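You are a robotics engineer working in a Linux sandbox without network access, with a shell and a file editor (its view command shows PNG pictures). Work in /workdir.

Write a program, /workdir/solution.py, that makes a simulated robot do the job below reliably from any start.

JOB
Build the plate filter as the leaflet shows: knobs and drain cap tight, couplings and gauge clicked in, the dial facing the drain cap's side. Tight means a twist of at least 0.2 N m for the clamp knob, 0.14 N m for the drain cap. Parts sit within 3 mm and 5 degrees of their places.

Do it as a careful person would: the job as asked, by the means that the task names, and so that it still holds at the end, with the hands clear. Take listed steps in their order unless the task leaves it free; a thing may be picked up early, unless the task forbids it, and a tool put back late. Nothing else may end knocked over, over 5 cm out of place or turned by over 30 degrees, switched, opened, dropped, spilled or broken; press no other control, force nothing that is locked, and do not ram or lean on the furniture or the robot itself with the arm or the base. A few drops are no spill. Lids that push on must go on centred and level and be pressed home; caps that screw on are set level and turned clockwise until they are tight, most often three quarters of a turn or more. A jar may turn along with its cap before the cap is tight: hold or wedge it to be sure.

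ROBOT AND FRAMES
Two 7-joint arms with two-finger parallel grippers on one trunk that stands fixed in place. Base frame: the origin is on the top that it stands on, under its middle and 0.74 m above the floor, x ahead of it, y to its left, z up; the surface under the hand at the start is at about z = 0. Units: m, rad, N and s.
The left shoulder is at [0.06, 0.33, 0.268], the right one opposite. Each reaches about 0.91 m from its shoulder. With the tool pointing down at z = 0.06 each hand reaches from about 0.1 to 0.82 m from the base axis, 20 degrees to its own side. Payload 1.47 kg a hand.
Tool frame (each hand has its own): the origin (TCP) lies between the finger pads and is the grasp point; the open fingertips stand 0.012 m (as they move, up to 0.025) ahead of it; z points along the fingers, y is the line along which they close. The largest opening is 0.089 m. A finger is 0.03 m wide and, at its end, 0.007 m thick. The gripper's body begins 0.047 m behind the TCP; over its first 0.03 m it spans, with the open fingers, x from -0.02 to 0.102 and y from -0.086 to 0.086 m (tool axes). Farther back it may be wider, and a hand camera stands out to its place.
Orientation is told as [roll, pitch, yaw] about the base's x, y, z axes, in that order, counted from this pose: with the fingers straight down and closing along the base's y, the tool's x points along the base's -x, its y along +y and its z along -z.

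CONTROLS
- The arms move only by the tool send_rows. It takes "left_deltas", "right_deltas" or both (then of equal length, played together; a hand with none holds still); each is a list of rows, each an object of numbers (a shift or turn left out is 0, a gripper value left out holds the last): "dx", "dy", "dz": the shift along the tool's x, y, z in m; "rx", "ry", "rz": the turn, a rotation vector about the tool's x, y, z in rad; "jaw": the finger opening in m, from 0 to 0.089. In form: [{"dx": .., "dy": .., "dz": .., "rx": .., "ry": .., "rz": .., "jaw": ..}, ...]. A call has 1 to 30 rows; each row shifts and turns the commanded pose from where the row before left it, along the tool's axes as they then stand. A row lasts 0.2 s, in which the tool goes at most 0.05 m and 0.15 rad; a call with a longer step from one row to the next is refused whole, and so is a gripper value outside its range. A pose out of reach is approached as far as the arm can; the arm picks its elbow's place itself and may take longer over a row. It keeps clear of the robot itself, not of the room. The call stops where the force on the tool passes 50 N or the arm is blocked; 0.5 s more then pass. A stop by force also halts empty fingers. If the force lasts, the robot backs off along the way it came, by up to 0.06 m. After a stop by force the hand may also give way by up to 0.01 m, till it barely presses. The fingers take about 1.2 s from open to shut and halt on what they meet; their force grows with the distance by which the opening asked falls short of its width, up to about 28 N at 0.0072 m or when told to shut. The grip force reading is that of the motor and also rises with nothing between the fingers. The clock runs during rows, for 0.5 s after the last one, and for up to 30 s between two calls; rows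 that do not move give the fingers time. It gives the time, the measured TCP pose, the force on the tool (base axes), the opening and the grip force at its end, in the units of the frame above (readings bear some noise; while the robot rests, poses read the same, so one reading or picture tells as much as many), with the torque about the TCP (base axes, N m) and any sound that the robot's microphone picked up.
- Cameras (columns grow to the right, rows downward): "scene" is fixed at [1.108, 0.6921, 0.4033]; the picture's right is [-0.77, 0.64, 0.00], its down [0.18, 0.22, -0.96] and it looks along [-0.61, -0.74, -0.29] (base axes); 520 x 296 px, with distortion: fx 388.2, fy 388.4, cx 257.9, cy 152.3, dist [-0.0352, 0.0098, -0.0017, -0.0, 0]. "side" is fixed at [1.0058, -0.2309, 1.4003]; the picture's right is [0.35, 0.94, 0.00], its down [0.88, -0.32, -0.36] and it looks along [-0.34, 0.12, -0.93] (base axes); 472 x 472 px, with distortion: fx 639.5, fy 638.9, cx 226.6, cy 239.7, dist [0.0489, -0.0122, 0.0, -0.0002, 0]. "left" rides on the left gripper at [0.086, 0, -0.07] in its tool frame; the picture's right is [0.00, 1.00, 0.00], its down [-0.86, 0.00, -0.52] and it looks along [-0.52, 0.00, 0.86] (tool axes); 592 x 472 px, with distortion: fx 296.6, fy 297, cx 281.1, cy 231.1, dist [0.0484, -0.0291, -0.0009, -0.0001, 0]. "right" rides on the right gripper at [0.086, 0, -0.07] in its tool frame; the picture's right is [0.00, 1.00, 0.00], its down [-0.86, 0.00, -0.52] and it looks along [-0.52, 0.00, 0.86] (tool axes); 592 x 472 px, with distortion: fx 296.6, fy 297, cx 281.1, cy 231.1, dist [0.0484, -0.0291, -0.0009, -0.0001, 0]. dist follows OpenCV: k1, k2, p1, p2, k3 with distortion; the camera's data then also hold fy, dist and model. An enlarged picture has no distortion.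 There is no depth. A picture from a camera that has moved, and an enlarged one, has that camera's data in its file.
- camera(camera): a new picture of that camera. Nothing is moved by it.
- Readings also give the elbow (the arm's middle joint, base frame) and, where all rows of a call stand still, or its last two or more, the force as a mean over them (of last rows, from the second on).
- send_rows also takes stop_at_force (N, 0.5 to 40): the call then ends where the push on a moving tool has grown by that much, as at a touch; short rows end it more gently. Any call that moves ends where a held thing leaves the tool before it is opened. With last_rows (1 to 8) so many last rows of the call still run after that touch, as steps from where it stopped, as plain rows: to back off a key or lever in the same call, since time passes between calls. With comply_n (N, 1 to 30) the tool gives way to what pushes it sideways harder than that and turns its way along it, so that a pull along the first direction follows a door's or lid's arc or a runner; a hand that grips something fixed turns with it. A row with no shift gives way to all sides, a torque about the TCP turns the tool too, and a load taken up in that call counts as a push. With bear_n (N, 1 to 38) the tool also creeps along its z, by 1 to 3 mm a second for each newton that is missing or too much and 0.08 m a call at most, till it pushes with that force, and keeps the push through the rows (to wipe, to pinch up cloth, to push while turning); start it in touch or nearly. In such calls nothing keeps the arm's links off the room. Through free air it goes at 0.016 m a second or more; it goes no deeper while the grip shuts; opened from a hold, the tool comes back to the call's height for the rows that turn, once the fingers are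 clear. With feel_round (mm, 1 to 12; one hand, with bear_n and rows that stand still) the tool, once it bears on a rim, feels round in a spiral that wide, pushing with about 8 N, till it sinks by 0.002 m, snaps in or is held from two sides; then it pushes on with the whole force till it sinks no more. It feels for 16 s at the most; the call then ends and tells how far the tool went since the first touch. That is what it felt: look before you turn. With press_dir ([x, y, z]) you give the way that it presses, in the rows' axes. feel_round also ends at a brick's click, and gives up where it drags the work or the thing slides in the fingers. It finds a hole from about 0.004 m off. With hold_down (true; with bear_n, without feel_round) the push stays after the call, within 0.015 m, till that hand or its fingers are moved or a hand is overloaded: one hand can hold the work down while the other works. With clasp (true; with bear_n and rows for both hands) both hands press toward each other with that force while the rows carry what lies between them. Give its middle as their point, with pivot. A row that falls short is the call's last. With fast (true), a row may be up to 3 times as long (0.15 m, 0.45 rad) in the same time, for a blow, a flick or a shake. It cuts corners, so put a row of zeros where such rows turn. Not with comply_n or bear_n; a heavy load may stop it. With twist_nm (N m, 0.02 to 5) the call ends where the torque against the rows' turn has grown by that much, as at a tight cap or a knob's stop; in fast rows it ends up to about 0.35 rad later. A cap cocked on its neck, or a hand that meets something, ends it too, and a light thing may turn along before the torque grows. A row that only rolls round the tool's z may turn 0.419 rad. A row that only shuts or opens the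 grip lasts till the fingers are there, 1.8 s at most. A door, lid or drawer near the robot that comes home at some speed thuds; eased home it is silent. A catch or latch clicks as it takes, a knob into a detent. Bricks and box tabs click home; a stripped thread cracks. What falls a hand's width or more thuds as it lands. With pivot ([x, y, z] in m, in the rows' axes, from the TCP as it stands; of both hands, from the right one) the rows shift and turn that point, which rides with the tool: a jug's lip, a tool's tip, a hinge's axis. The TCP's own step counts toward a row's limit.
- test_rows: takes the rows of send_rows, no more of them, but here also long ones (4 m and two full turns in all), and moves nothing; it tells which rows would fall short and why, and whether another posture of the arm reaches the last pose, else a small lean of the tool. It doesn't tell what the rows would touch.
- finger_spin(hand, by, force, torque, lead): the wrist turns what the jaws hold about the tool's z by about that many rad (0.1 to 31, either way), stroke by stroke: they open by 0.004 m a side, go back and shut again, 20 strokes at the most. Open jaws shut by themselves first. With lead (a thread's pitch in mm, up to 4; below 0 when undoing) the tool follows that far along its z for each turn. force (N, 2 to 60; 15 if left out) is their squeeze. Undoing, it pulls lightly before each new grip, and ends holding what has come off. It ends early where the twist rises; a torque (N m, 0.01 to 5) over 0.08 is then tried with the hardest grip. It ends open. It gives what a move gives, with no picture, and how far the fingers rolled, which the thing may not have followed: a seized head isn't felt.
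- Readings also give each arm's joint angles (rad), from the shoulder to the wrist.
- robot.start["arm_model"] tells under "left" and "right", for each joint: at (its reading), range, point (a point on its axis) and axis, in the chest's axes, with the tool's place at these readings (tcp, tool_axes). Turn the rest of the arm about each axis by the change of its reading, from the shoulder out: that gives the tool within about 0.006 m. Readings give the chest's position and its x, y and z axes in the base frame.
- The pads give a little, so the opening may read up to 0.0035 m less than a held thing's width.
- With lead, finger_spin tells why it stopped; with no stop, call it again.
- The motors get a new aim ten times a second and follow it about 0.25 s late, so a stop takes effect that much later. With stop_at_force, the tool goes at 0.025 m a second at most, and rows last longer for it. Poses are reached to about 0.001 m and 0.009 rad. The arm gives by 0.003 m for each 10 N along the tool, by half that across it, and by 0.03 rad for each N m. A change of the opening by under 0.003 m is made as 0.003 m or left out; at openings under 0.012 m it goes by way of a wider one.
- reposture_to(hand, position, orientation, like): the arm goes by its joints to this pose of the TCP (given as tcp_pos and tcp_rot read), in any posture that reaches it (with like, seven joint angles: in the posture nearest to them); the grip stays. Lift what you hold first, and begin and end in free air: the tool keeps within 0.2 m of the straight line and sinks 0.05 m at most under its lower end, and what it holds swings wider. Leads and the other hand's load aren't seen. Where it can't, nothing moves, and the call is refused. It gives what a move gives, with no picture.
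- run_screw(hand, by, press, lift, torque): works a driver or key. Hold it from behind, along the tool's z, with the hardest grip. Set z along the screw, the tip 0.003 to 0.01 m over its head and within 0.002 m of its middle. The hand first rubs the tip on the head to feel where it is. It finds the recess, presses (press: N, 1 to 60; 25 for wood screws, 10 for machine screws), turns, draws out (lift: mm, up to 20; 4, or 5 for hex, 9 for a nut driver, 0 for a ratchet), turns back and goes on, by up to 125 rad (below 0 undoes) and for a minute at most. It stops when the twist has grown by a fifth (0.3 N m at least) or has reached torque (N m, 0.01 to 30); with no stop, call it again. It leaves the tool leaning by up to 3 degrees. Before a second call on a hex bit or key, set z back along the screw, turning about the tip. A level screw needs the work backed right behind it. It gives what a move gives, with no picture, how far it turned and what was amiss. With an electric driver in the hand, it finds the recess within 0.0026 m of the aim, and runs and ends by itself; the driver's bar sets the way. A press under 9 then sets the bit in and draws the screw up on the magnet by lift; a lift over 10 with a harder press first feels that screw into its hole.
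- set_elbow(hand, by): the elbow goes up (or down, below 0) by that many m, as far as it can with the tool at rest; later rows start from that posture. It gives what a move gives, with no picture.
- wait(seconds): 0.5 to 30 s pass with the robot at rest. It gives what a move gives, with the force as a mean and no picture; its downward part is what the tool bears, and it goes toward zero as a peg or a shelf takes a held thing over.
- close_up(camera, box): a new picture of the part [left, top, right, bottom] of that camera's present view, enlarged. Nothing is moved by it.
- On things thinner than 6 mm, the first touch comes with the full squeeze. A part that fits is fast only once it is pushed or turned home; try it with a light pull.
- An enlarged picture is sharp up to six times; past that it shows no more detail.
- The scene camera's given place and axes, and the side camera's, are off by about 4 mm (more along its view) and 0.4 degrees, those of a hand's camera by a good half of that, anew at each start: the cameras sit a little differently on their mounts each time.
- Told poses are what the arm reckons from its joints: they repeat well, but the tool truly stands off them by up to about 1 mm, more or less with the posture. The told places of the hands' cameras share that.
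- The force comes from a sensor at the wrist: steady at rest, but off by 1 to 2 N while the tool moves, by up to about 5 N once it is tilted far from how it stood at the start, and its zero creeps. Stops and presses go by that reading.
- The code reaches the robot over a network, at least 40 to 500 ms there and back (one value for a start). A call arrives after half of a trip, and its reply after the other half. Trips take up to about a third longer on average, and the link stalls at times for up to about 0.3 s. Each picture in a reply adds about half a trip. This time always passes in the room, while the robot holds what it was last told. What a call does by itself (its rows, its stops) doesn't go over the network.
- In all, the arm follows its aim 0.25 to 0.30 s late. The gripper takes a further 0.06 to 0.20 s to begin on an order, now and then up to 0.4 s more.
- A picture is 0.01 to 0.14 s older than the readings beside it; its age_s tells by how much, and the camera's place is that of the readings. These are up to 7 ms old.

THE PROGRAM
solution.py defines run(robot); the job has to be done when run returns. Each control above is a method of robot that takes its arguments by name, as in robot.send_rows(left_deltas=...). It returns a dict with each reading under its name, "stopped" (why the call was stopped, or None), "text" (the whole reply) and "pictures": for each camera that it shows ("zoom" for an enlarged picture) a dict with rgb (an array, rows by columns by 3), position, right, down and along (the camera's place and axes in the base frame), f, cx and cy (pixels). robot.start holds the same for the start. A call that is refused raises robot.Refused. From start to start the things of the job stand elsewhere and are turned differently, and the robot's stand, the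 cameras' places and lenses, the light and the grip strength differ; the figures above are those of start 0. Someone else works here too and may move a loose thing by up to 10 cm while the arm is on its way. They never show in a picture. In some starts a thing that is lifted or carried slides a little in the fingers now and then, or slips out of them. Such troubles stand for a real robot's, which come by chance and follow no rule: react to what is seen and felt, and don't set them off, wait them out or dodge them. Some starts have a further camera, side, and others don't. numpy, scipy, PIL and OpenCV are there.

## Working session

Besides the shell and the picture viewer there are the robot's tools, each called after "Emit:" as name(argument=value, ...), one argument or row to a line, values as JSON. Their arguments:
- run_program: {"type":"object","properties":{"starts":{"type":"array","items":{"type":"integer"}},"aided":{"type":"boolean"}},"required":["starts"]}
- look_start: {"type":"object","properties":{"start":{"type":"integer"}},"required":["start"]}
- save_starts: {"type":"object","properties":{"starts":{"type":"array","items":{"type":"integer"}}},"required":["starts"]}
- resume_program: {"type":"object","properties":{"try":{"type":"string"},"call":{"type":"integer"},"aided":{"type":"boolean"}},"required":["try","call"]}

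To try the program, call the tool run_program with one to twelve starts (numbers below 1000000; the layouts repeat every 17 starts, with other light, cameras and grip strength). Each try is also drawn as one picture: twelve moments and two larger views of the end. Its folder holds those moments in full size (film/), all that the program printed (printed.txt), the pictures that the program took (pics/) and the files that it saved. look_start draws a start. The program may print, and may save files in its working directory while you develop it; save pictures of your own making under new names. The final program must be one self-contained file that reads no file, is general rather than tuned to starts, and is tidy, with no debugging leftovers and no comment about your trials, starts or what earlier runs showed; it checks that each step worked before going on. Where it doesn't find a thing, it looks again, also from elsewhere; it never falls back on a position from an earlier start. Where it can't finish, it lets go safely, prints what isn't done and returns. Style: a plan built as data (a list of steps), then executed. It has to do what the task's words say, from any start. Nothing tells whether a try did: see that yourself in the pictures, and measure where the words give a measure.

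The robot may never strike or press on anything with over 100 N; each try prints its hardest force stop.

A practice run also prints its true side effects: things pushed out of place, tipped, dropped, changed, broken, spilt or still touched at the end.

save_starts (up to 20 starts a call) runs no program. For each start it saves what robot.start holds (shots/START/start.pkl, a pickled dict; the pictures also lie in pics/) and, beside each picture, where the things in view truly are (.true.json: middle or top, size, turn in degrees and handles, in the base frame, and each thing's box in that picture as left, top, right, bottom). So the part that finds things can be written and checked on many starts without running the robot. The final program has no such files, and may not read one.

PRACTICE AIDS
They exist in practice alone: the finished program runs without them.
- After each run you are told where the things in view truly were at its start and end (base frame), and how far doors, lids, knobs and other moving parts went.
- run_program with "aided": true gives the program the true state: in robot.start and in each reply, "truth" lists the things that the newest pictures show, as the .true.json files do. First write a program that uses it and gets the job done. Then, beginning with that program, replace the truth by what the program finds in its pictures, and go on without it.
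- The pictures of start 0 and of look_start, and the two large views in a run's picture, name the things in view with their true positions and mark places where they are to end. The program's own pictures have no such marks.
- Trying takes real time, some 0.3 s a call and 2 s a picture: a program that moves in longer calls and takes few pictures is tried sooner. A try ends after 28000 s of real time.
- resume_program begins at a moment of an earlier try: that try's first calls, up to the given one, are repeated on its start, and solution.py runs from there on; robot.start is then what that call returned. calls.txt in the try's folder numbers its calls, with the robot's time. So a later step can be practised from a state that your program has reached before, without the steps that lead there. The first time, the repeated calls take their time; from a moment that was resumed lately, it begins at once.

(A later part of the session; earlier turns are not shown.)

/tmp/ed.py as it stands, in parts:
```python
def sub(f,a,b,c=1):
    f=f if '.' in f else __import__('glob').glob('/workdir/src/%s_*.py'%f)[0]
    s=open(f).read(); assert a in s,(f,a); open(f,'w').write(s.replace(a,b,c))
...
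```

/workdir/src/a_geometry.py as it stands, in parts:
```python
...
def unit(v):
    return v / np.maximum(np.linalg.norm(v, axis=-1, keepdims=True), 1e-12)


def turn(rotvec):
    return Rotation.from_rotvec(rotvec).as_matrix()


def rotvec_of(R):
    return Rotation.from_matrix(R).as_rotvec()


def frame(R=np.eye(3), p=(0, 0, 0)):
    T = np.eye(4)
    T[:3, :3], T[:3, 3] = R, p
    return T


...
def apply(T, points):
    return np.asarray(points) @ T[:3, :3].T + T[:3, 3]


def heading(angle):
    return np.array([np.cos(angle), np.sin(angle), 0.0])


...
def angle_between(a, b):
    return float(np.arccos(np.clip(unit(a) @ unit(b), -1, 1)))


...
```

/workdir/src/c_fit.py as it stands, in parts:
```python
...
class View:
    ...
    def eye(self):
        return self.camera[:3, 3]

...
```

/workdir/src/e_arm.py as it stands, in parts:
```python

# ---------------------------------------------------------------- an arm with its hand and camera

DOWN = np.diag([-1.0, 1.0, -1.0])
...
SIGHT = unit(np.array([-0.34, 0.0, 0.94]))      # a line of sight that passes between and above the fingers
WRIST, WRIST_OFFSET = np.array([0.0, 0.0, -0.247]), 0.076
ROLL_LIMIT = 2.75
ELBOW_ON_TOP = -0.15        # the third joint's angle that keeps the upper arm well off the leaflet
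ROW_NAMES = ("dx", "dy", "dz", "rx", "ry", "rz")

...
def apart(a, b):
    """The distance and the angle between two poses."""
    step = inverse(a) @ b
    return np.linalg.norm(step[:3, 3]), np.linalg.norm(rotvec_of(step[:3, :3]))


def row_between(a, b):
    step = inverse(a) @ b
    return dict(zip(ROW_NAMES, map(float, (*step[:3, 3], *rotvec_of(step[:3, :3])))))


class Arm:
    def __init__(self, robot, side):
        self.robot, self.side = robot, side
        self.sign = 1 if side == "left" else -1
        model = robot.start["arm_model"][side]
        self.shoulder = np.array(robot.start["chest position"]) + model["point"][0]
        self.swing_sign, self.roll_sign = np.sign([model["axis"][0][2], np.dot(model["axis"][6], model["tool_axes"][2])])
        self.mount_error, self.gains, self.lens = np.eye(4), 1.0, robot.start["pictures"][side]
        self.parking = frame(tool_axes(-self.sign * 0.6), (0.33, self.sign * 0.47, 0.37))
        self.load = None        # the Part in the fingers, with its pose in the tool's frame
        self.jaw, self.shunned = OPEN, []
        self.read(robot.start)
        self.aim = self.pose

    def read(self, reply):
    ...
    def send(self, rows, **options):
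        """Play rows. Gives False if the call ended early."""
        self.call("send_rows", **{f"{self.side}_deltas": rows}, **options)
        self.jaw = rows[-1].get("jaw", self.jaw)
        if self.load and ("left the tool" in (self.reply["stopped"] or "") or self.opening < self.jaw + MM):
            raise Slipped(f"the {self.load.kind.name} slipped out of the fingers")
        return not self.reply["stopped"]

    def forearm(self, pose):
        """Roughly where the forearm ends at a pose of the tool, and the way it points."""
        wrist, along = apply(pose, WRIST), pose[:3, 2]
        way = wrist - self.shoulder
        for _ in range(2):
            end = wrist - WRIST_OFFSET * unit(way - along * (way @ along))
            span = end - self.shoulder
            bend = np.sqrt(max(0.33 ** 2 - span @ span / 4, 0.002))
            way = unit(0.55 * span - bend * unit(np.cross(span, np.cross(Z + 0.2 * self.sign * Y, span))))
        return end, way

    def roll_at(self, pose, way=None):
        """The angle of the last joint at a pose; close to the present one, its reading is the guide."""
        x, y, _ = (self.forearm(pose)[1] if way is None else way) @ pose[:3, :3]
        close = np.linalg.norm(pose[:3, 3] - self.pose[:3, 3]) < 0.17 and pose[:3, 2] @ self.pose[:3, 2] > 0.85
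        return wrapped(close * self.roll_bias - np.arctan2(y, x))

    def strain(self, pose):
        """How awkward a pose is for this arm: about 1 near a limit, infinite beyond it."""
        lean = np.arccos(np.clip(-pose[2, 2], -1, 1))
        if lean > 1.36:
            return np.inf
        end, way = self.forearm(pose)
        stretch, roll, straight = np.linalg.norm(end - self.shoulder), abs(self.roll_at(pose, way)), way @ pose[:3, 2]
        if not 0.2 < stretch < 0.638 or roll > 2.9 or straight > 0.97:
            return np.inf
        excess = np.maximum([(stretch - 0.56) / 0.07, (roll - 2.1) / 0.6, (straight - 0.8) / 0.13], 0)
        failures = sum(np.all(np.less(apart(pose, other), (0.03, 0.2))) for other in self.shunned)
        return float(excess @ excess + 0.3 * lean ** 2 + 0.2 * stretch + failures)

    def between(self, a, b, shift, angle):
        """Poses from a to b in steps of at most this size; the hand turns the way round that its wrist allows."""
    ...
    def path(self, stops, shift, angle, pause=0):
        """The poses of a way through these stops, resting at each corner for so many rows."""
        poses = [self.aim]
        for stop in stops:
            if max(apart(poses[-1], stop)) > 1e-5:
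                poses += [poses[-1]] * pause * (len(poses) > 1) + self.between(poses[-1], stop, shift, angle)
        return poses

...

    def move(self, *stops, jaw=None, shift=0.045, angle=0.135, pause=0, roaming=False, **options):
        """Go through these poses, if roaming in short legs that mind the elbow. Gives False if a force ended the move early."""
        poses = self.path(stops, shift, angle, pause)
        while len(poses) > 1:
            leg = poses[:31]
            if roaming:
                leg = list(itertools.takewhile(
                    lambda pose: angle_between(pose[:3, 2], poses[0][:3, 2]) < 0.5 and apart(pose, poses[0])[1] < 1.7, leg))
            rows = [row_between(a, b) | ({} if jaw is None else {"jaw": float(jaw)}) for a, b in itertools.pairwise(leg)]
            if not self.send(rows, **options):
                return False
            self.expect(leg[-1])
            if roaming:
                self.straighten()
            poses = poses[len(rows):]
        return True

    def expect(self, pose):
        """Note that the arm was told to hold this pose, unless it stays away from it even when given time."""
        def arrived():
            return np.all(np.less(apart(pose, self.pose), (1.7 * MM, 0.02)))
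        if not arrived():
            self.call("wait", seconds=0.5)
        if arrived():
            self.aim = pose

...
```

```bash
cd /workdir && cat src/j_fasten.py src/k_plan.py; cat drift.py up2.py
```

```text
# ---------------------------------------------------------------- screwing down and pressing home

PITCH = 1.25 * MM
KNOB_TWIST, CAP_TWIST = 0.36, 0.26      # N m, with a margin over what counts as tight
KNOB_GRIP = GRIPS["knob"][0]
FLAT = np.pi / 3


def roll(arm, angle, step=0.349, **options):
    """Turn the hand about its own z. Gives False if the twist ended that early."""
    count = int(np.ceil(abs(angle) / step - 1e-6))
    aim = spun(arm.aim, angle)
    if count and not arm.send([{"rz": angle / count}] * count, **options):
        return False
    if apart(aim, arm.pose)[0] < 1.7 * MM:
        arm.aim = aim
    return True


def upright_on(seat, pose):
    """A pose on a seat's axis, with the height and the turn of another."""
    return frame(axes_from(Z, pose[:3, 1]), (*seat[:2, 3], pose[2, 3]))


def knob_tool(arm, knob, wanted_roll):
    """The pose that holds a knob across its flats with the wrist rolled no less than wanted, and least so."""
    tools = [spun(knob.pose, spin) @ KNOB_GRIP.tool for spin in SPINS["knob"]]
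    return min(tools, key=lambda tool: (arm.roll_at(tool) - wanted_roll) % (2 * np.pi))


def turn_knob(bench, arm, knob, angle, limit, step):
    """Turn a knob clockwise by up to an angle, in one stroke. Gives whether it resisted with the twist given."""
    tool = knob_tool(arm, knob, max(-ROLL_LIMIT, min(-angle / 2 - FLAT / 2, arm.roll - FLAT)))
    if apart(tool, arm.pose)[0] < 4 * MM:
        roll(arm, FLAT * np.round((arm.roll_at(tool) - arm.roll) / FLAT))
        arm.settle(tool)
    else:
        reach_down(bench, arm, tool, KNOB_GRIP.width + WIDE, 0.022)
    zero, before = arm.twist, arm.pose
    arm.set_jaw(KNOB_GRIP.width - 8 * MM)
    if abs(arm.opening - KNOB_GRIP.width) > 3.5 * MM:
        raise Trouble("the fingers missed the knob")
    free = roll(arm, min(angle, ROLL_LIMIT - arm.roll), step, twist_nm=max(limit - (arm.twist - zero), 0.05))
    resisted = not free or arm.twist - zero > 0.8 * limit
    turned = (yaw_and_lean(before[:3, :3])[0] - yaw_and_lean(arm.pose[:3, :3])[0] + 0.2) % (2 * np.pi) - 0.2
    knob.pose = raised(spun(knob.pose, -turned), -PITCH * turned / (2 * np.pi))
    arm.set_jaw(KNOB_GRIP.width + 10 * MM)
    return resisted


def measure_knob(bench, arm, knob, seat):
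    """See how far down a knob is on its rod, and how it is turned."""
    withdraw(arm, KNOB_GRIP.width + WIDE, 0.03)
    for twice in (False, True):
        seen, _ = sight(bench, arm, knob, twice)
        across, _, tilt = off_seat(knob.kind, seen.pose, seat)
        if seen.score > LIKELY and across < 2.5 * MM and tilt < 0.15:
            knob.pose = upright_on(seat, seen.pose)
            return
    bench.built.remove(knob)
    bench.lost.append(knob.middle)
    raise Trouble("the knob is not on its rod")


def start_knob(bench, kind, seat):
    """Set a knob on its rod and run it down till it is nearly on the head."""
    knob = in_seat(bench, kind, seat)
    if knob is None:
        arm = bring(bench, kind, seat).put.arm
        roll(arm, FLAT * np.floor((ROLL_LIMIT - arm.roll) / FLAT), bear_n=3)
        knob = Part(kind, upright_on(bench.base @ seat, arm.pose @ arm.load.pose))
        knob.pose[2, 3] = (bench.base @ seat)[2, 3] - 0.8 * PITCH
        bench.built.append(knob)
        arm.load = None
        arm.set_jaw(KNOB_GRIP.width + 10 * MM)
    else:
        arm = bench.nearest_arm(knob.middle)
    goal = bench.base[2, 3] + (HEAD_SEAT + HEAD_THICKNESS + 0.9) * MM
    for _ in range(3):
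        resisted = False
        while not resisted and knob.pose[2, 3] > goal + 0.15 * MM:
            angle = (knob.pose[2, 3] - goal) / PITCH * 2 * np.pi
            resisted = turn_knob(bench, arm, knob, min(angle, 5 * FLAT), 0.3, 0.349)
        measure_knob(bench, arm, knob, bench.base @ seat)
        if knob.pose[2, 3] < goal + 1.2 * MM:
            return
    raise Trouble("the knob does not run down its rod")


def tighten_knobs(bench):
    """Tighten the two knobs by turns, so that the head stays level, till both resist."""
    knobs = [part for part in bench.built if part.kind.family == "knob"]
    arm = bench.nearest_arm(bench.base[:3, 3])
    firm = 0
    for knob in itertools.islice(itertools.cycle(knobs[::-1]), 36):
        firm = firm + 1 if turn_knob(bench, arm, knob, 2.1, KNOB_TWIST, 0.15) else 0
        if firm == 3:
            break
    else:
        raise Trouble("the knobs do not get tight")
    for knob in knobs:
        measure_knob(bench, arm, knob, knob.pose)
        if knob.pose[2, 3] > bench.base[2, 3] + (HEAD_SEAT + HEAD_THICKNESS + 2) * MM:
            raise Trouble("a knob is stuck above the head")


def cap_stroke(bench, cap):
    """The arm and the longest clear run of tool poses, a clockwise turn of the cap, that the stack leaves room for."""
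    clutter, best = bench.clutter(cap), (None, [], np.inf)
    for arm, hold in itertools.product(bench.arms, CAP_TURNING_GRIPS):
        run = []
        for spin in np.arange(1.5, -1.51, -0.1):
            tool = frame(bench.base[:3, :3] @ turn(Z * spin), cap.pose[:3, 3]) @ hold.tool
            clear = arm.strain(tool) < 1.3 and clutter.gaps(arm, tool, hold.width + NARROW)[0] > 3 * MM
            run = run + [tool] if clear and (not run or abs(arm.roll_at(tool) - arm.roll_at(run[-1])) < 1) else []
            cost = hold.cost + 8 / max(len(run), 0.1) + max(map(arm.strain, run[::4]), default=0)
            if len(run) > 3 and cost < best[2]:
                best = arm, run, cost
    if best[0] is None:
        raise Trouble("there is no room to turn the drain cap")
    return best[:2]


CAP_TURNING_GRIPS = [grip(25.7, h, lean=lean, camera=camera, cost=0.1 * abs(h - 6) + 0.01 * lean)
                     for lean, h in ((0, 7), (12, 7), (20, 7), (28, 7), (36, 7)) for camera in (0, 180)]


def tighten_cap(bench, kind, seat):
    """Turn the cap down stroke by stroke, with the hand leaning away from the stack, till it resists twice over."""
    cap, width = seated(bench, kind, seat), CAP_TURNING_GRIPS[0].width
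    cap.pose = upright_on(bench.base @ seat, cap.pose)
    arm, run = cap_stroke(bench, cap)
    bench.go(arm, raised(run[0], 0.03), width + WIDE)
    change = check_base(bench, arm, cap.middle)
    run = [change @ tool for tool in run]
    reach_down(bench, arm, run[0], width + NARROW, 0.03)
    firm, turned = 0, 0.0
    while firm < 2:
        if turned > 10 * np.pi:
            raise Trouble("the drain cap does not get tight")
        zero = arm.twist
        arm.set_jaw(width - 8 * MM)
        if abs(arm.opening - width) > 3 * MM:
            raise Trouble("the fingers missed the drain cap")
        free = arm.move(*(raised(tool, -MM) for tool in run[1:]), twist_nm=max(CAP_TWIST - (arm.twist - zero), 0.05))
        firm = 0 if free else firm + 1
        arm.set_jaw(width + NARROW)
        reached = min(range(len(run)), key=lambda k: apart(run[k], arm.pose)[1])
        turned += 0.1 * max(reached, 1)
        run = [raised(tool, -0.1 * reached * PITCH / (2 * np.pi)) for tool in run]
        if firm < 2:
            arm.move(*run[reached::-1])
    withdraw(arm, width + NARROW)
    confirm_seated(bench, arm, cap, bench.base @ seat)


PRESS_FORCE = 46
GIVE_DOWN, GIVE_ACROSS = 0.6 * MM, 0.15 * MM      # by which the arm yields for each newton
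PRESS_GRIPS = {"coupling": grip(12, 28.2), "gauge": grip(0, 74)}      # fingertips on the collar, astride the barb; on the rim
DIAL_GRIP = grip(18.2, 54)


def hold_from_above(bench, part, grip, spins):
    """The easiest hold of either arm on a part that stands in its seat."""
    pose, clutter = upright_on(part.pose, part.pose), bench.clutter(part)
    holds = [hold for arm in bench.arms if (hold := best_hold(clutter, arm, grip, pose, spins, (NARROW,)))]
    if not holds:
        raise Trouble(f"there is no clear way down to the {part.kind.name}")
    return min(holds, key=lambda hold: hold.cost + 0.5 * hold.arm.parked())


def push_straight(arm, home):
    """Push down, harder step by step, till there is a click, and ease off. Gives whether there was, and how far above home.

    The arm bends sideways and the hand tips under the load, which would jam the part: each step takes that back.
    """
    tip, level = frame(p=Z * fingertip(arm.opening)), np.array([1, 1, 0])
    rest, start, told, zero, lead = arm.pose, arm.pose @ tip, arm.pose, arm.force, 0 * X
    for _ in range(16):
        force, now = arm.force - zero, apply(arm.pose, tip[:3, 3])
        if "snap" in arm.reply["text"] or force[2] > PRESS_FORCE - 2:
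            break
        drift = (0.3 * (now - start[:3, 3]) - force * GIVE_ACROSS) * level
        lead = lead - 0.4 * drift
        goal = frame(home[:3, :3], now + lead - drift - Z * GIVE_DOWN * min(5, PRESS_FORCE - force[2])) @ inverse(tip)
        told = told @ inverse(arm.pose) @ goal
        if not arm.send([row_between(arm.pose, goal)]):
            told = arm.pose
            break
    clicked, height = "snap" in arm.reply["text"], arm.height_over(home)
    arm.aim = told
    arm.move(raised(rest, 2 * MM), shift=0.02)
    return clicked, height


def press_home(bench, kind, seat):
    """Press a plugged-in part down with the fingertips till it clicks, or is as deep as its seat lets it go."""
    part, grip = seated(bench, kind, seat), PRESS_GRIPS[kind.family]
    hold = hold_from_above(bench, part, grip, spread(12))
    arm, astride = hold.arm, kind.family == "coupling"
    bench.go(arm, raised(hold.tool, 0.03), astride * (grip.width + WIDE))
    if astride:
        check_base(bench, arm, part.middle)
    seat = bench.base @ seat
    home = frame(hold.tool[:3, :3], seat[:3, 3] + Z * grip.tool[2, 3])
    above = raised(home, max(part.pose[2, 3] - seat[2, 3], 0) + 4 * MM)
    reach_down(bench, arm, above, astride * (grip.width + WIDE), 0.024)
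    arm.set_jaw(grip.width)
    arm.move(raised(home, -2 * MM), shift=3 * MM, stop_at_force=TOUCH)
    clicked, depth = push_straight(arm, home)
    withdraw(arm, astride * (grip.width + NARROW))
    part.pose = upright_on(seat, raised(part.pose, seat[2, 3] + depth - part.pose[2, 3]))
    if not clicked or abs(depth) > 2.5 * MM:
        confirm_seated(bench, arm, part, seat)
        if depth > 1.5 * MM:
            raise Trouble(f"the {kind.name} has not clicked in")


def dial_error(bench, gauge):
    """By how much the dial is turned, anticlockwise, from facing the drain's side."""
    x, y, _ = gauge.pose[:3, 0] @ bench.base[:3, :3]
    return np.arctan2(y, x)


def face_dial(bench, kind, seat):
    """Turn the gauge in its socket till its dial faces the drain's side."""
    for _ in range(4):
        fit_part(bench, kind, seat)
        gauge = bench.built_at(kind, seat)
        error = dial_error(bench, gauge)
        if abs(error) < 0.04:
            return
        hold = hold_from_above(bench, gauge, DIAL_GRIP, spread(2))
        arm = hold.arm
        reach_down(bench, arm, hold.tool, DIAL_GRIP.width + WIDE)
        arm.set_jaw(DIAL_GRIP.width - 4 * MM)
        before = arm.roll
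        roll(arm, np.clip(error, -ROLL_LIMIT - arm.roll, ROLL_LIMIT - arm.roll), 0.1, twist_nm=0.25)
        gauge.pose = spun(gauge.pose, before - arm.roll)
        withdraw(arm, DIAL_GRIP.width + WIDE)
    raise Trouble("the dial won't face the drain cap's side")


# ---------------------------------------------------------------- the plan

HEAD_SEAT = PEDESTAL_TOP + 5 * LAYER
ATTEMPTS = 6


def seat_at(x, y, z):
    return frame(p=np.array([x, y, z]) * MM)


@dataclass
class Step:
    outcome: str
    action: callable
    part: str = None
    seat: np.ndarray = None

    def do(self, bench):
        self.action(bench, *((KINDS[self.part], self.seat) if self.part else ()))


def make_plan():
    """The leaflet's steps. Seats are told from the base: x toward the drain, y along the rods."""
    plan = [Step("bench surveyed", Bench.survey)]
    layers = (("feed", "coarse"), ("drain", "coarse"), ("feed", "fine"), ("drain", "fine"), ("feed", "fine"))
    for k, (plate, pad) in enumerate(layers):
        height = PEDESTAL_TOP + k * LAYER
        plan += [Step(f"layer {k + 1}: {plate} plate on the rods", fit_part, f"{plate} plate", seat_at(0, 0, height)),
                 Step(f"layer {k + 1}: {pad} pad in its plate", fit_part, f"{pad} pad", seat_at(0, 0, height + PLATE_FLOOR))]
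    red, blue = (seat_at(PORT_X, side * PORT_SPAN, PORT_TOP - PLUG) for side in (-1, 1))
    gauge = seat_at(0, 0, HEAD_SEAT + HEAD_TOP - PLUG)
    return plan + [
        Step("head on the stack", fit_part, "head", seat_at(0, 0, HEAD_SEAT)),
        Step("first knob on its rod", start_knob, "knob", seat_at(0, -ROD_SPAN, ROD_TOP - 2.5)),
        Step("second knob on its rod", start_knob, "knob", seat_at(0, ROD_SPAN, ROD_TOP - 2.5)),
        Step("knobs tight", tighten_knobs),
        Step("drain cap on the drain", fit_part, "drain cap", seat_at(PORT_X, 0, BASE_TOP + 3)),
        Step("drain cap tight", tighten_cap, "drain cap", seat_at(PORT_X, 0, BASE_TOP + 1.5)),
        Step("red coupling in its port", fit_part, "red coupling", red),
        Step("red coupling clicked in", press_home, "red coupling", red),
        Step("blue coupling in its port", fit_part, "blue coupling", blue),
        Step("blue coupling clicked in", press_home, "blue coupling", blue),
        Step("gauge in the head", fit_part, "gauge", gauge),
        Step("dial toward the drain cap's side", face_dial, "gauge", gauge),
        Step("gauge clicked in", press_home, "gauge", gauge),
        Step("dial still toward the drain cap's side", face_dial, "gauge", gauge),
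    ]


def execute(bench, step):
    """Do a step, trying again after trouble. Gives whether it is done."""
    for _ in range(ATTEMPTS):
        trouble = trouble_with(step.do, bench)
        if trouble is None:
            return True
        print(f"{step.outcome}: {trouble}")
        if further := trouble_with(clear_hands, bench, trouble):
            trouble_with(clear_hands, bench, further)
        if isinstance(trouble, Hopeless):
            break
    return False


def run(robot):
    bench, plan = Bench(robot), make_plan()
    done = list(itertools.takewhile(lambda step: execute(bench, step), plan))
    if bench.base is not None:
        for arm in bench.arms:
            trouble_with(bench.park, arm)
    left = [step.outcome for step in plan[len(done):]]
    print("Not done: " + "; ".join(left) if left else "The plate filter is built.")
import pickle,numpy as np,sys
exec(open('/workdir/src/a_geometry.py').read())
np.set_printoptions(precision=3,suppress=True,linewidth=200)
d=pickle.load(open('/workdir/shots/0/start.pkl','rb'))
def fkj(side,q):
    m=d['arm_model'][side]; T=np.eye(4); P=[];A=[]
    for k in range(7):
        p,a=np.array(m['point'][k]),np.array(m['axis'][k]); P.append(apply(T,p)); A.append(T[:3,:3]@a)
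        R=turn(a*(q[k]-m['at'][k])); T=T@frame(R,p-R@p)
    T=T@frame(np.array(m['tool_axes']).T,m['tcp']); P,A=np.array(P),np.array(A)
    return T,np.hstack([np.cross(A,T[:3,3]-P),A]).T
cases=[]
for run in sys.argv[1:]:
    mv=pickle.load(open(f'runs/{run}/moves.pkl','rb'))
    for a,b in zip(mv,mv[1:]):
        if b[1]!='send_rows' or len(b[2])>1: continue
        (key,rows),=b[2].items(); side=key[:-7]
        cases.append((b[0],side,rows,np.array(a[3][side]),np.array(b[3][side])))
def follow(side,q,rows,W=np.ones(7),sub=1):
    T=fkj(side,q)[0]; q=q.copy(); ns=[]
    for r in rows:
        v=[r.get(k,0) for k in('dx','dy','dz','rx','ry','rz')]; T=T@frame(turn(v[3:]),v[:3])
        for it in range(3):
            C,J=fkj(side,q); e=np.r_[T[:3,3]-C[:3,3],rotvec_of(T[:3,:3]@C[:3,:3].T)]
            Jw=J/W; q=q+(Jw.T@np.linalg.solve(Jw@Jw.T+1e-6*np.eye(6),e))/W
    return q
if __name__=='__main__':
  for n,side,rows,q0,q1 in cases:
    if len(rows)<6: continue
    q=follow(side,q0,rows); print(n,side[0],len(rows),q0[:3],'true',q1[:3],'pred',q[:3],'err3 %.2f'%(q[2]-q1[2]),q0[3:],q1[3:])
import pickle,numpy as np
np.set_printoptions(precision=2,suppress=True,linewidth=200)
rows=pickle.load(open('/tmp/up.pkl','rb'))
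tri=np.array([(0,y,z) for z in np.linspace(0,200,41) for y in np.linspace(0,75*(1-z/200),12)])
out=[]
for run,side,ev,q,e in rows:
    e=e*1000*(1,-1 if side=='left' else 1,1); D=np.linalg.norm(e[:,None]-tri,axis=2).min(1); k=D.argmin(); out.append((D[k],run[5:],side,ev,q[:3],e[k]))
for o in sorted(out,key=lambda o:o[0])[:45]: print('%.0f'%o[0],*o[1:])
```

```bash
cd /workdir && cat up.py ikk.py off.py trace.py.txt tb.py; grep -n "LEAFLET" src/*.py; python - <<'E'
import pickle,numpy as np
np.set_printoptions(precision=4,suppress=True,linewidth=200)
d=pickle.load(open('/workdir/shots/0/start.pkl','rb'))
for s in ('left','right'):
    for k,v in d['arm_model'][s].items(): print(s,k,np.array(v).tolist())
E
```

```text
exec(open('/workdir/ikk.py').read())
import re
np.set_printoptions(precision=3,suppress=True,linewidth=200)
def frames(side,q):
    m=d['arm_model'][side]; T=np.eye(4); out=[]
    for k in range(7):
        p,a=np.array(m['point'][k]),np.array(m['axis'][k])
        R=turn(a*(q[k]-m['at'][k])); T=T@frame(R,p-R@p); out.append(T)
    c=np.array(d['chest position'])
    S=np.array(m['point'][1]); ax2=np.array(m['axis'][1]); up=-np.array(m['axis'][2])
    if up[2]<0: up=-up
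    side_=np.cross(up,unit(np.cross(ax2,up)))
    L=frame(axes_from(up,ax2),S)
    return shifted(out[1]@L,c)
def ik1(side,T,q3,ez):
    m=d['arm_model'][side]; lo,hi=np.array(m['range']).T
    def f(q):
        P,pts=fk(side,q); e=inverse(P)@T; return np.r_[e[:3,3]*5,rotvec_of(e[:3,:3]),q[2]-q3]
    S=np.array(m['point'][0]); w=apply(T,WRIST)-S; q1=np.sign(m['axis'][0][2])*np.arctan2(w[1],w[0])
    best=None
    for q7 in (0,2,-2):
        for q5 in (0,1.2,-1.2):
            r=least_squares(f,[q1-q3,0.5,q3,1.5,q5,1,q7],bounds=(lo,hi),max_nfev=40)
            if r.cost<1e-6 and abs(fk(side,r.x)[1][3,2]-ez)<0.02: return r.x
    return None
rows=[]
import sys
for run in sorted(glob.glob('runs/03[234]_start*')):
    try: st=pickle.load(open(sorted(glob.glob(run+'/step*.pkl'))[-1],'rb'))
    except Exception: continue
    if st['leaflet'] is None: continue
    L=st['leaflet']@LEAFLET_LEAN; edge=apply(L,[(0,y,.297) for y in np.linspace(-.21,.21,43)])
    last=None
    for line in open(run+'/dbg.txt'):
        m=re.search(r' ([lr])\((\S+) (\S+) (\S+)\|y(\S+) l(\S+),(\S+)\) r\S+ q3 (\S+) e(\S+)',line)
        if not m: continue
        side={'l':'left','r':'right'}[m[1]]; v=list(map(float,m.groups()[1:])); ev='leant' in line
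        if v[7]>0.47 and not ev and not run.endswith(('t12','t13')): continue
        if last is not None and np.abs(np.array(v[:3])-last).max()<25 and not ev: continue
        last=np.array(v[:3])
        T=frame(tool_axes(v[3],(v[4],v[5],0)),np.array(v[:3])*MM); q=ik1(side,T,v[6],v[7])
        if q is None:
            if ev: print('noik',line[:150])
            continue
        e=apply(inverse(frames(side,q)),edge); rows.append((run,side,ev,q,e))
        if ev:
            k=np.argmin(np.hypot(e[:,0],e[:,1])+np.maximum(-e[:,2],0)); print(run,side,q,'nearest',e[k]*1000,re.search('up to \d+ N',line)[0])
pickle.dump(rows,open('/tmp/up.pkl','wb')); print(len(rows))
for s in('left','right'): print(np.round(d['arm_model'][s]['axis'],2).tolist(), frames(s,np.zeros(7)))
exec(open('/workdir/dev.py').read())
from scipy.optimize import least_squares
d=pickle.load(open('/workdir/shots/0/start.pkl','rb'))
def fk(side,q):
    m=d['arm_model'][side]; T=np.eye(4); pts=[]
    for k in range(7):
        p,a=np.array(m['point'][k]),np.array(m['axis'][k]); pts.append(apply(T,p))
        R=turn(a*(q[k]-m['at'][k])); T=T@frame(R,p-R@p)
    c=np.array(d['chest position'])
    return shifted(T@frame(np.array(m['tool_axes']).T,m['tcp']),c),np.array(pts)+c
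def ik(side,T,q3,q0=None):
    m=d['arm_model'][side]
    def f(q):
        e=inverse(fk(side,q)[0])@T; return np.r_[e[:3,3]*5,rotvec_of(e[:3,:3]),q[2]-q3]
    lo,hi=np.array(m['range']).T
    return min((least_squares(f,np.clip([q1,0.3,q3,1.5,q5,1,q7],lo+.01,hi-.01),bounds=(lo,hi)) for q1 in(-1,1) for q5 in (-1.5,0,1.5) for q7 in(-2,0,2)),key=lambda r:r.cost)
if __name__=='__main__':
  np.set_printoptions(precision=3,suppress=True)
  print(d['arm_model']['right'])
  st=pickle.load(open('/workdir/runs/027_start0/step17.pkl','rb')); L=st['leaflet']@LEAFLET_LEAN
  print('leaflet top corners',apply(L,[(0,-.21,.297),(0,.21,.297)]))
  T=frame(tool_axes(1.747,(1.03,0.189,0)),(0.5695,-0.1615,0.0741))
  for q3 in (1.2,0.6,0,-0.6):
    r=ik('right',T,q3); print(q3,r.cost,r.x); print(fk('right',r.x)[1][[1,3,5]])
exec(open('/workdir/dev.py').read())
np.set_printoptions(precision=3,suppress=True,linewidth=200)
class FakeRobot:
    def __init__(s,n): s.start=pickle.load(open(f'/workdir/shots/{n}/start.pkl','rb'))
def bench_at(state,n=0):
    st=pickle.load(open('/workdir/runs/'+state,'rb')); b=Bench(FakeRobot(n))
    b.base,b.mat,b.leaflet=st['base'],st['mat'],st['leaflet']
    b.loose,b.built=([Part(KINDS[n],p,s) for n,p,s in st[key]] for key in('loose','built'))
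    for a,d in zip(b.arms,st['arms']): vars(a).update(d); a.pose=a.aim=a.parking; a.roll_bias=0
    return b
def fp(T): return '(%.1f %.1f %.1f|t%.1f y%.1f)'%(*(T[:3,3]*1000),np.degrees(tilt_of(T)),np.degrees(np.arctan2(T[1,1],T[0,1]))-90)
def ft(T):
    yaw,lean=yaw_and_lean(T[:3,:3]); return '(%.1f %.1f %.1f|y%.2f l%.2f,%.2f)'%(*(T[:3,3]*1000),yaw,*lean[:2])
def fh(h): return '%s%s c%.2f g%.2f r%.1f o%.0f'%(h.arm.side[0],ft(h.tool),h.cost,h.grip.cost,h.arm.roll_at(h.tool),h.opening*1000)
def fr(r): return r and ('ROUTE ' if r.final else 'DETOUR ')+r.part.kind.name+fp(r.part.pose)+' pick '+fh(r.pick)+' put '+fh(r.put)+' to '+fp(r.seat)+' cost %.2f'%r.cost
import sys,glob,time,pickle,os,functools,traceback,copy
np.set_printoptions(precision=4,suppress=True,linewidth=200)
_out=open('dbg.txt','w'); _T0=time.time()
class _S: moves=[]; calls=0; clock=0; depth=0; truth=[]; nfit=0; pics=0
def P(*a): print('%4d %5.0f %4.0f'%(_S.calls,_S.clock,time.time()-_T0),' '*_S.depth+' '.join(str(x) for x in a),file=_out,flush=True)
def fp(T):
    return '(%.1f %.1f %.1f|t%.1f y%.1f)'%(*(T[:3,3]*1000),np.degrees(tilt_of(T)),np.degrees(np.arctan2(T[1,1],T[0,1]))-90)
def ft(T):
    yaw,lean=yaw_and_lean(T[:3,:3]); return '(%.1f %.1f %.1f|y%.3f l%.3f,%.3f)'%(*(T[:3,3]*1000),yaw,*lean[:2])
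def _extra(l): return [x[:330] for x in l['text'].split('\n') if x and not x.startswith(('left','right','chest','clock'))]
def show(a,tag=''):
    l=a.reply; h=a.side
    ex=[x[:330] for x in l['text'].split('\n') if x and not x.startswith(('left','right','chest','clock'))]
    ex=[x.split('; the commanded')[0].replace('the force on the tool changed by as much as was asked','FORCE') for x in ex]
    P(f"{tag} {h[0]}{ft(a.pose)} r{a.roll:.2f} q3 {a.joints[2]:.1f} e{a.elbow[2]:.2f} F{a.force} T{a.twist} w{a.opening*1000:.1f}",ex or '')
class Counted:
    def __init__(s,robot,calls=0): s.r=robot; s.start=robot.start; s.Refused=robot.Refused; _S.calls=calls
    def __getattr__(s,n):
        f=getattr(s.r,n)
        def g(**k):
            _S.calls+=1
            r=f(**k); _S.clock=r.get('clock',_S.clock)
            if n=='set_elbow': P('ELBOW',k['hand'],r[k['hand']+'_elbow'],r[k['hand']+'_joint angles'],_extra(r))
            if n in('send_rows','reposture_to'): _S.moves.append((_S.calls,n,k,{h:r[h+'_joint angles'] for h in('left','right')},r['clock']))
            if n=='close_up': _S.pics+=1
            if n=='test_rows' and 'fall short' in r['text']: P('TEST',r['text'][:300])
            if n=='reposture_to' and abs(abs(k['position'][1])-0.47)>0.001: P('REPOSTURE',sys._getframe(3).f_code.co_name,'q3 %.2f'%r[k['hand']+'_joint angles'][2],_extra(r) or '')
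            return r
        return g
def truth_of(robot,cam='scene'): return robot.camera(camera=cam).get('truth',[])
def near(T,p):
    t=min(T,key=lambda t:np.linalg.norm(np.array(t['centre'])-p)); return {k:v for k,v in t.items() if k not in('box','size')}
def _wrap(owner,name,after=None,before=None):
    f=getattr(owner,name) if owner else globals()[name]
    @functools.wraps(f)
    def g(*a,**k):
        if before: before(*a,**k)
        _S.depth+=1; t=time.process_time()
        try: r=f(*a,**k)
        finally: _S.depth-=1
        if after: after(r,time.process_time()-t,*a,**k)
        return r
    if owner: setattr(owner,name,g)
    else: globals()[name]=g
def _draw(v,shape,pose):
    im=v.rgb.copy(); m=EdgeMatch(shape,pose,v,0.001)
    if m.count:
        px,_=v.project(apply(pose,m.points)); vote=m.pull(pose,0.0003)[2]
        for p,w in zip(px,vote): cv2.circle(im,tuple(int(round(x)) for x in p),1,(0,255,255) if w>0.4 else (255,0,255),-1)
    return im
os.makedirs('fits',exist_ok=True)
def _keep(tag,shape,pose,views,score):
    cv2.imwrite('fits/%04d_%s_%s.jpg'%(_S.calls,tag.replace(' ','_'),('%.2f'%score)[2:]),np.hstack([_draw(v,shape,pose) for v in views[:3]])[...,::-1])
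def _fit(r,t,shape,pose,views,*a,**k):
    who=sys._getframe(2).f_code.co_name
    if who=='<genexpr>': who=sys._getframe(3).f_code.co_name
    if who in('check_load','check_base','recover_base') or who=='calibrate':
        d=(apply(r[0],shape.middle)-apply(pose,shape.middle))*1000; rv=np.degrees(rotvec_of(r[0][:3,:3]@pose[:3,:3].T))
        P(who,'%.2f'%r[1],fp(r[0]),'d',d.round(1),'rot',rv.round(1)); _keep(who,shape,r[0],views,r[1])
_wrap(None,'fit',_fit)
def _measure(r,t,kind,guess,views,*a,**k):
    who=sys._getframe(2).f_code.co_name
    if who=='<genexpr>': who=sys._getframe(3).f_code.co_name
    if who in('examine','sight'):
        P(who,kind.name,'%.2f'%r.score,fp(r.pose),'d',((r.middle-apply(guess,kind.shape.middle))*1000).round(1),'nv',len(views)); _keep(who+kind.name,kind.shape,r.pose,views,r.score)
_wrap(None,'measure',_measure)
def _send(r,t,a,rows,**k):
    if k or not r or VERBOSE or (len(rows)==1 and list(rows[0])==['jaw'] and rows[0]['jaw']<a.opening-0.001) or any(w in a.reply['text'] for w in ('heard','leant')) or sys._getframe(2).f_code.co_name=='push_straight': show(a,'send%d %s'%(len(rows),{x:(round(float(y),2) if np.isscalar(y) else '') for x,y in k.items()} or ''))
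VERBOSE=False
_wrap(Arm,'send',_send)
def _route(r,t,*a):
    if r:
        h=lambda h:'%s%s c%.2f r%.1f o%.0f'%(h.arm.side[0],ft(h.tool),h.cost,h.arm.roll_at(h.tool),h.opening*1000)
        P('ROUTE' if r.final else 'DETOUR',r.part.kind.name,fp(r.part.pose),'pick',h(r.pick),'put',h(r.put),'g%.2f cpu%.1f'%(r.pick.grip.cost,t))
_wrap(None,'best_route',_route)
def _stock(r,t,b,views):
    P('stock cpu%.1f'%t,'MISSING',[k.name for k in b.missing()],'; '.join('%s %.2f %s'%(p.kind.name,p.score,fp(p.pose)) for p in b.loose))
    vs=[copy.copy(v) for v in views]
    for v in vs: v.maps=v.labels=v.tones=None; v.in_the_way=[]
    pickle.dump(([vars(v) for v in vs],b.base,b.leaflet),open('stock%04d.pkl'%_S.calls,'wb'))
_wrap(Bench,'take_stock',_stock)
_wrap(Bench,'calibrate',lambda r,t,b,a:P('mount',(a.mount_error[:3,3]*1000).round(1),np.degrees(rotvec_of(a.mount_error[:3,:3])).round(2),a.gains))
_wrap(None,'find_leaflet',lambda r,t,*a:P('leaflet',r is not None and fp(r),'cpu%.1f'%t))
_wrap(None,'find_base',lambda r,t,*a:P('find_base',r[0] is not None and fp(r[0]),r[1]))
_wrap(None,'clear_hands',before=lambda b,tr:P('TROUBLE',repr(tr)))
def _isat(r,t,a,pose):
    if not r: P('MISSED',a.side,ft(pose),'by',np.array(apart(a.pose,pose)),ft(a.pose),a.joints,a.reply['text'][:200].replace('\n',' | '))
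_wrap(Arm,'is_at',_isat)
def _settle(r,t,a,pose,finely=False):
    if finely: P('settled',((a.pose[:3,3]-pose[:3,3])*1000).round(2),'%.4f'%apart(a.pose,pose)[1],'q3 %.2f'%a.joints[2])
_wrap(Arm,'settle',_settle)
def _pol(r,t,part,views,*a,**k):
    if sys._getframe(2).f_code.co_name=='examine': P('polished',r.kind.name,'%.2f'%r.score,fp(r.pose),'cpu%.1f'%t)
_wrap(None,'polished',_pol)
_wrap(None,'push_straight',lambda r,t,*a:P('PUSH',r))
def checkpoint(b,k):
    st=dict(calls=_S.calls,base=b.base,mat=b.mat,leaflet=b.leaflet,loose=[(p.kind.name,p.pose,p.score) for p in b.loose],built=[(p.kind.name,p.pose,p.score) for p in b.built],
            arms=[dict(mount_error=a.mount_error,gains=a.gains,jaw=a.jaw) for a in b.arms])
    pickle.dump(st,open('step%02d.pkl'%k,'wb')); pickle.dump(_S.moves,open('moves.pkl','wb'))
def restore(b,st):
    b.base,b.mat,b.leaflet=st['base'],st['mat'],st['leaflet']
    b.loose,b.built=([Part(KINDS[n],p,s) for n,p,s in st[key]] for key in('loose','built'))
    for a,d in zip(b.arms,st['arms']): vars(a).update(d)
def resumed(robot):
    d=pickle.load(open('/workdir/shots/0/start.pkl','rb'))
    robot.start.setdefault('arm_model',d['arm_model'])
    robot.start.setdefault('pictures',{})
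    for h in('left','right'): robot.start['pictures'].setdefault(h,d['pictures'][h])
def drive(robot,steps=None,state=None):
    st=state and pickle.load(open('/workdir/runs/'+state,'rb'))
    if st: resumed(robot)
    b=Bench(Counted(robot,st['calls'] if st else 0)); plan=make_plan()
    if st: restore(b,st)
    for k in steps if steps is not None else range(len(plan)):
        checkpoint(b,k); P('=== STEP',k,plan[k].outcome)
        try:
            if not execute(b,plan[k]): P('GAVE UP'); break
        except Exception: P(traceback.format_exc()); print('CRASH',k); break
    else: checkpoint(b,k+1); P('=== DONE'); print('DONE')
    if steps is None:
        for a in b.arms: trouble_with(b.park,a)
    return b
# traced build: self-contained snapshot of src + trace, so src can be edited while it runs
import glob,sys
src=''.join(open(f).read() for f in sorted(glob.glob('/workdir/src/*.py')))
open('/workdir/solution.py','w').write(src+'\n'+open('/workdir/trace.py.txt').read()+'\nATTEMPTS=%s\ndef run(robot):\n    drive(robot%s)\n'%(sys.argv[1],','+sys.argv[2] if len(sys.argv)>2 else ''))
src/b_shapes.py:229:BASE, MAT_SHAPE, ROOM, LEAFLET = base_shape(), mat_shape(), room_shape(), leaflet_shape()
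src/b_shapes.py:230:LEAFLET_LEAN = frame(turn(-Y * np.radians(30)))
src/d_search.py:240:    within = apply(LEAFLET_LEAN, np.array(within) * MM)
src/g_bench.py:31:        room = [(ROOM, self.mat), (MAT_SHAPE, self.mat)] + [(LEAFLET, board @ LEAFLET_LEAN) for board in boards]
left at [0.68766, -0.23248, -0.2412, 2.15758, -0.05864, 1.21056, -2.66896]
left range [[-3.05433, 3.05433], [-2.02458, 2.05949], [-3.05433, 3.05433], [-0.05236, 3.15905], [-3.05433, 3.05433], [-1.65806, 3.10669], [-3.05433, 3.05433]]
left point [[0.06, 0.33, 0.0], [0.06, 0.33, 0.0], [0.0078, 0.3728, 0.2852], [0.0541, 0.3511, 0.2969], [0.3657, 0.1965, 0.2486], [0.3657, 0.1965, 0.2486], [0.4334, 0.1619, 0.1516]]
left axis [[0.0, 0.0, -1.0], [0.6347, 0.7728, 0.0], [0.1781, -0.1462, -0.9731], [0.4367, 0.8979, -0.055], [-0.8329, 0.4267, 0.3524], [0.4559, 0.89, -0.0001], [0.0, 0.0001, 1.0]]
left slides [False, False, False, False, False, False, False]
left tcp [0.4334, 0.1619, 0.0018]
left tool_axes [[-1.0, 0.0007, 0.0], [0.0007, 1.0, -0.0001], [0.0, -0.0001, -1.0]]
right at [1.42454, -0.47735, -0.86184, 2.14484, -0.36634, 1.33745, -2.43124]
right range [[-3.05433, 3.05433], [-2.02458, 2.05949], [-3.05433, 3.05433], [-0.05236, 3.15905], [-3.05433, 3.05433], [-1.65806, 3.10669], [-3.05433, 3.05433]]
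right point [[0.06, -0.33, 0.0], [0.06, -0.33, 0.0], [0.0404, -0.4632, 0.2603], [0.0842, -0.439, 0.276], [0.3677, -0.2319, 0.2672], [0.3677, -0.2319, 0.2672], [0.4253, -0.1823, 0.1702]]
right axis [[0.0, 0.0, 1.0], [-0.9893, 0.1458, 0.0], [-0.067, -0.4546, 0.8882], [-0.5458, 0.7619, 0.3488], [0.7377, 0.6343, -0.2311], [-0.6519, 0.7583, 0.0002], [0.0, 0.0003, -1.0]]
right slides [False, False, False, False, False, False, False]
right tcp [0.4253, -0.1823, 0.0204]
right tool_axes [[-1.0, 0.0002, 0.0], [0.0002, 1.0, 0.0003], [0.0, 0.0003, -1.0]]
```

```bash
cd /workdir && sed -n 1,400p src/d_search.py | grep -n "def " ; sed -n '/def find_leaflet/,/^def [a-z_]*(/p' src/d_search.py
```

```text
16:def colour_features(rgb):
21:def balanced(view):
29:def shade_mask(view):
38:def colour_mask(view, names):
47:def mat_gains(views, base):
56:def patches(view, names, areas, height):
67:def edge_maps(view):
78:def sweep(shape, pose, views, shifts):
98:def shift_grid(reach, heights, step=2 * MM):
103:def rests(kind):
114:def resting(kind, R, place, level):
121:def colour_share(kind, pose, views, colours=None, stretch=None):
135:def right_way_round(kind, pose, views):
151:def measure(kind, guess, views, scales=COARSE, slack=LOOSE):
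159:def polished(part, views):
172:def levelled(pose):
177:def recognise(kind, place, views, level, reach):
189:def overlap(a, b):
194:def find_parts(views, kinds, base, leaflet, known=(), least=0.42):
222:def find_base(views):
236:def find_leaflet(views, base):
def find_leaflet(views, base):
    """The place of the leaflet's lower edge: light within the board's border, dark outside it. None if unseen."""
    along, up = np.linspace(-200, 200, 17), np.array([15, 40, 70, 100])
    within = [(0, y, 7) for y in along] + [(0, side * 204, h) for side in (-1, 1) for h in up]
    within = apply(LEAFLET_LEAN, np.array(within) * MM)
    around = np.array([(7, y, 0) for y in along] + [(x, side * 217, 0) for side in (-1, 1) for x in (0, -8, -16, -24)]) * MM
    points, signs = np.vstack([within, around]), np.repeat([1.0, -1.0], len(within))
    shifts = np.array(list(itertools.product(np.arange(-330, -125, 4), np.arange(-200, 201, 8), [-MAT_THICKNESS]))) * MM
    light = [cv2.morphologyEx(colour_mask(v, LIGHT), cv2.MORPH_CLOSE, np.ones((7, 7))) for v in views]
    best = (None, 0.45)
    for yaw in np.radians(np.arange(-24, 25, 1.5)):
        world = apply(base, (points @ turn(Z * yaw).T)[None] + shifts[:, None])
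        votes, looks = np.zeros(world.shape[:2]), np.zeros(world.shape[:2])
        for view, mask in zip(views, light):
            u, v = np.rint(view.project(world)[0]).astype(int).transpose(2, 0, 1)
            seen = (u >= 0) & (u < mask.shape[1]) & (v >= 0) & (v < mask.shape[0])
            votes[seen] += mask[v[seen], u[seen]] - 0.5
            looks += seen
        score = np.mean(2 * signs * votes / np.maximum(looks, 1), axis=1)
        if score.max() > best[1]:
            best = (base @ frame(turn(Z * yaw), shifts[np.argmax(score)]), score.max())
    return best[0]
```

```bash
cd /workdir && cp -r src src_035 && cat ed.py && cat > /tmp/e1.py <<'E'
import sys; sys.path.insert(0,'/workdir')
from ed import *
sub('e','''ELBOW_ON_TOP = -0.15        # the third joint's angle that keeps the upper arm well off the leaflet
''','')
sub('e','''WRIST, WRIST_OFFSET = np.array([0.0, 0.0, -0.247]), 0.076
''','')
sub('e','''# ---------------------------------------------------------------- an arm with its hand and camera
''','''# ---------------------------------------------------------------- an arm's links

WRIST, WRIST_OFFSET = np.array([0.0, 0.0, -0.247]), 0.076
UPPER_ARM, FOREARM, ELBOW_KINK = 0.2977, 0.3512, 0.177
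HOUSING = np.array([(share * 0.075 * (1 - t), 0.2 * t) for t in np.linspace(0, 1, 9) for share in (0, 0.5, 1)])      # inward, upward
HOUSING_RADIUS, THIRD_ANGLES = 0.07, np.linspace(-1.35, 0.75, 8)


class Linkage:
    """Foresees an arm's postures, to keep its shoulder off the leaflet's upper edge, which stands close before it."""

    def __init__(self, start, side):
        self.sign = 1 if side == "left" else -1
        self.model = {name: np.array(values) for name, values in start["arm_model"][side].items()}
        self.chest = np.array(start["chest position"])
        self.shoulder, axes = self.chest + self.model["point"][0], self.model["axis"]
        self.swing_sign, self.roll_sign = np.sign([axes[0, 2], axes[6] @ self.model["tool_axes"][2]])
        self.edge = np.array([self.shoulder + 0.11 * heading(-self.sign * a) for a in np.linspace(0, 1.1, 9)])     # till it is seen

    def tool_at(self, joints):
        """The tool's pose at these joint angles, and how it shifts and turns with each of them."""
        model, T, points, axes = self.model, frame(p=self.chest), [], []
        for point, axis, R in zip(model["point"], model["axis"], turn(model["axis"] * (joints - model["at"])[:, None])):
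            points.append(apply(T, point))
            axes.append(T[:3, :3] @ axis)
            T = T @ frame(R, point - R @ point)
        tool = T @ frame(model["tool_axes"].T, model["tcp"])
        return tool, np.hstack([np.cross(axes, tool[:3, 3] - points), axes]).T

    def follow(self, joints, poses):
        """The postures in which rows lead through these poses: the joints take the least step each time."""
        postures = []
        for pose in poses:
            for _ in range(2):
                tool, slopes = self.tool_at(joints)
                miss = np.r_[pose[:3, 3] - tool[:3, 3], rotvec_of(pose[:3, :3] @ tool[:3, :3].T)]
                joints = joints + np.clip(slopes.T @ np.linalg.solve(slopes @ slopes.T + 1e-5 * np.eye(6), miss), -0.5, 0.5)
            postures.append(joints)
        return postures

    def swivels(self, joints, pose):
        """Postures near this one that hold the tool at the same pose."""
        for way in (1, -1):
            posture, step = joints, way * np.linalg.svd(self.tool_at(joints)[1])[2][-1]
            for _ in range(6):
                idle = np.linalg.svd(self.tool_at(posture)[1])[2][-1]
                step = idle * np.sign(idle @ step)
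                posture, = self.follow(posture + 0.25 * step, [pose])
                yield posture

    def forearm(self, pose):
        """Roughly where the forearm ends at a pose of the tool, and the way it points."""
        wrist, along = apply(pose, WRIST), pose[:3, 2]
        way = wrist - self.shoulder
        for _ in range(2):
            end = wrist - WRIST_OFFSET * unit(way - along * (way @ along))
            span = end - self.shoulder
            bend = np.sqrt(max(0.33 ** 2 - span @ span / 4, 0.002))
            way = unit(0.55 * span - bend * unit(np.cross(span, np.cross(Z + 0.2 * self.sign * Y, span))))
        return end, way

    def shoulder_angles(self, end):
        """Several sets of angles of the first three joints with which the forearm ends at a point."""
        x, y, z = end - self.shoulder
        stretch = np.sqrt(x * x + y * y + z * z)
        lift = ELBOW_KINK + np.arccos(np.clip((UPPER_ARM ** 2 + stretch ** 2 - FOREARM ** 2) / (2 * UPPER_ARM * stretch), -1, 1))
        aside = np.arcsin(np.clip(stretch * np.sin(lift) * np.sin(THIRD_ANGLES) / np.hypot(x, y), -1, 1))
        pitch = np.arctan2(np.hypot(x, y) * np.cos(aside), z) - np.arctan2(np.sin(lift) * np.cos(THIRD_ANGLES), np.cos(lift))
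        return np.column_stack([self.swing_sign * np.arctan2(y, x) - aside, pitch, THIRD_ANGLES])

    def edge_gaps(self, postures):
        """The gap between the upper arm and the leaflet's edge in each of these postures."""
        swung, pitch = self.swing_sign * postures[:, 0], postures[:, 1]
        inward = self.sign * np.column_stack([np.sin(swung), -np.cos(swung), 0 * swung])
        upward = np.column_stack([np.cos(swung) * np.sin(pitch), np.sin(swung) * np.sin(pitch), np.cos(pitch)])
        points = self.shoulder + HOUSING @ np.stack([inward, upward], axis=1)
        return cdist(points.reshape(-1, 3), self.edge).reshape(len(postures), -1).min(axis=1) - HOUSING_RADIUS

    def unease(self, postures):
        """For each posture, about 1 if the upper arm nears the leaflet, the elbow hangs to one side or a joint nears its stop."""
        postures = np.array(postures)
        low, high = self.model["range"][:postures.shape[1]].T
        room = np.minimum(postures - low, high - postures).min(axis=1)
        hang = np.abs(np.sin(postures[:, 1]) * np.sin(postures[:, 2]))
        excess = [(0.026 - self.edge_gaps(postures)) / 0.011, (hang - 0.15) / 0.3, np.abs(postures[:, 2] + 0.2) - 0.5, (0.25 - room) / 0.12]
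        return np.sum(np.maximum(excess, 0) ** 2, axis=0)


# ---------------------------------------------------------------- an arm with its hand and camera
''')
between('e','class Arm:','        self.mount_error, self.gains','''class Arm(Linkage):
    def __init__(self, robot, side):
        super().__init__(robot.start, side)
        self.robot, self.side = robot, side
''')
s=open('/workdir/src/e_arm.py').read()
i=s.index('    def forearm(self, pose):',s.index('class Arm(')); j=s.index('    def roll_at(')
open('/workdir/src/e_arm.py','w').write(s[:i]+s[j:])
sub('e','''        if not 0.2 < stretch < 0.638 or roll > 2.9 or straight > 0.97:
            return np.inf
''','''        if not 0.2 < stretch < 0.638 or roll > 2.9 or straight > 0.97 or (unease := self.unease(self.shoulder_angles(end)).min()) > 4:
            return np.inf
''')
sub('e','0.2 * stretch + failures)','0.2 * stretch + unease + failures)')
between('e','    def move(self, *stops','    def expect(','''    def play(self, poses, jaw=None, **options):
        rows = [row_between(a, b) | ({} if jaw is None else {"jaw": float(jaw)}) for a, b in itertools.pairwise(poses)]
        if through := self.send(rows, **options):
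            self.expect(poses[-1])
        return through

    def move(self, *stops, jaw=None, shift=ROW_SHIFT, **options):
        """Go through these poses. Gives False if a force ended the move early."""
        poses = self.path(stops, shift, ROW_TURN)
        return all(self.play(poses[k:k + 31], jaw, **options) for k in range(0, len(poses) - 1, 30))

    def roam(self, stops, jaw, then):
        """Go through these poses in short legs, each in a posture that suits it; the last also suits the poses to follow."""
        poses = self.path(stops, ROW_SHIFT, ROW_TURN, pause=1)
        while len(poses) > 1:
            leg = list(itertools.takewhile(
                lambda pose: angle_between(pose[:3, 2], poses[0][:3, 2]) < 0.5 and apart(pose, poses[0])[1] < 1.7, poses[:31]))
            plumb = list(itertools.takewhile(lambda pose: np.allclose(pose[:2], poses[0][:2], atol=1e-6), leg))
            self.mind_elbow(len(plumb) - 1, leg + (list(then) if len(leg) == len(poses) else []))
            if not self.play([self.aim, *self.between(self.aim, leg[0], ROW_SHIFT, ROW_TURN), *leg[1:]], jaw):
                return False
            poses = poses[len(leg) - 1:]
        return True

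''')
E
echo
```

```text
def sub(f,a,b,c=1):
    f=f if '.' in f else __import__('glob').glob('/workdir/src/%s_*.py'%f)[0]
    s=open(f).read(); assert a in s,(f,a); open(f,'w').write(s.replace(a,b,c))
def between(f,a,b,new):
    f=f if '.' in f else __import__('glob').glob('/workdir/src/%s_*.py'%f)[0]
    s=open(f).read(); i=s.index(a); j=s.index(b,i) if b else len(s); open(f,'w').write(s[:i]+new+s[j:])
```

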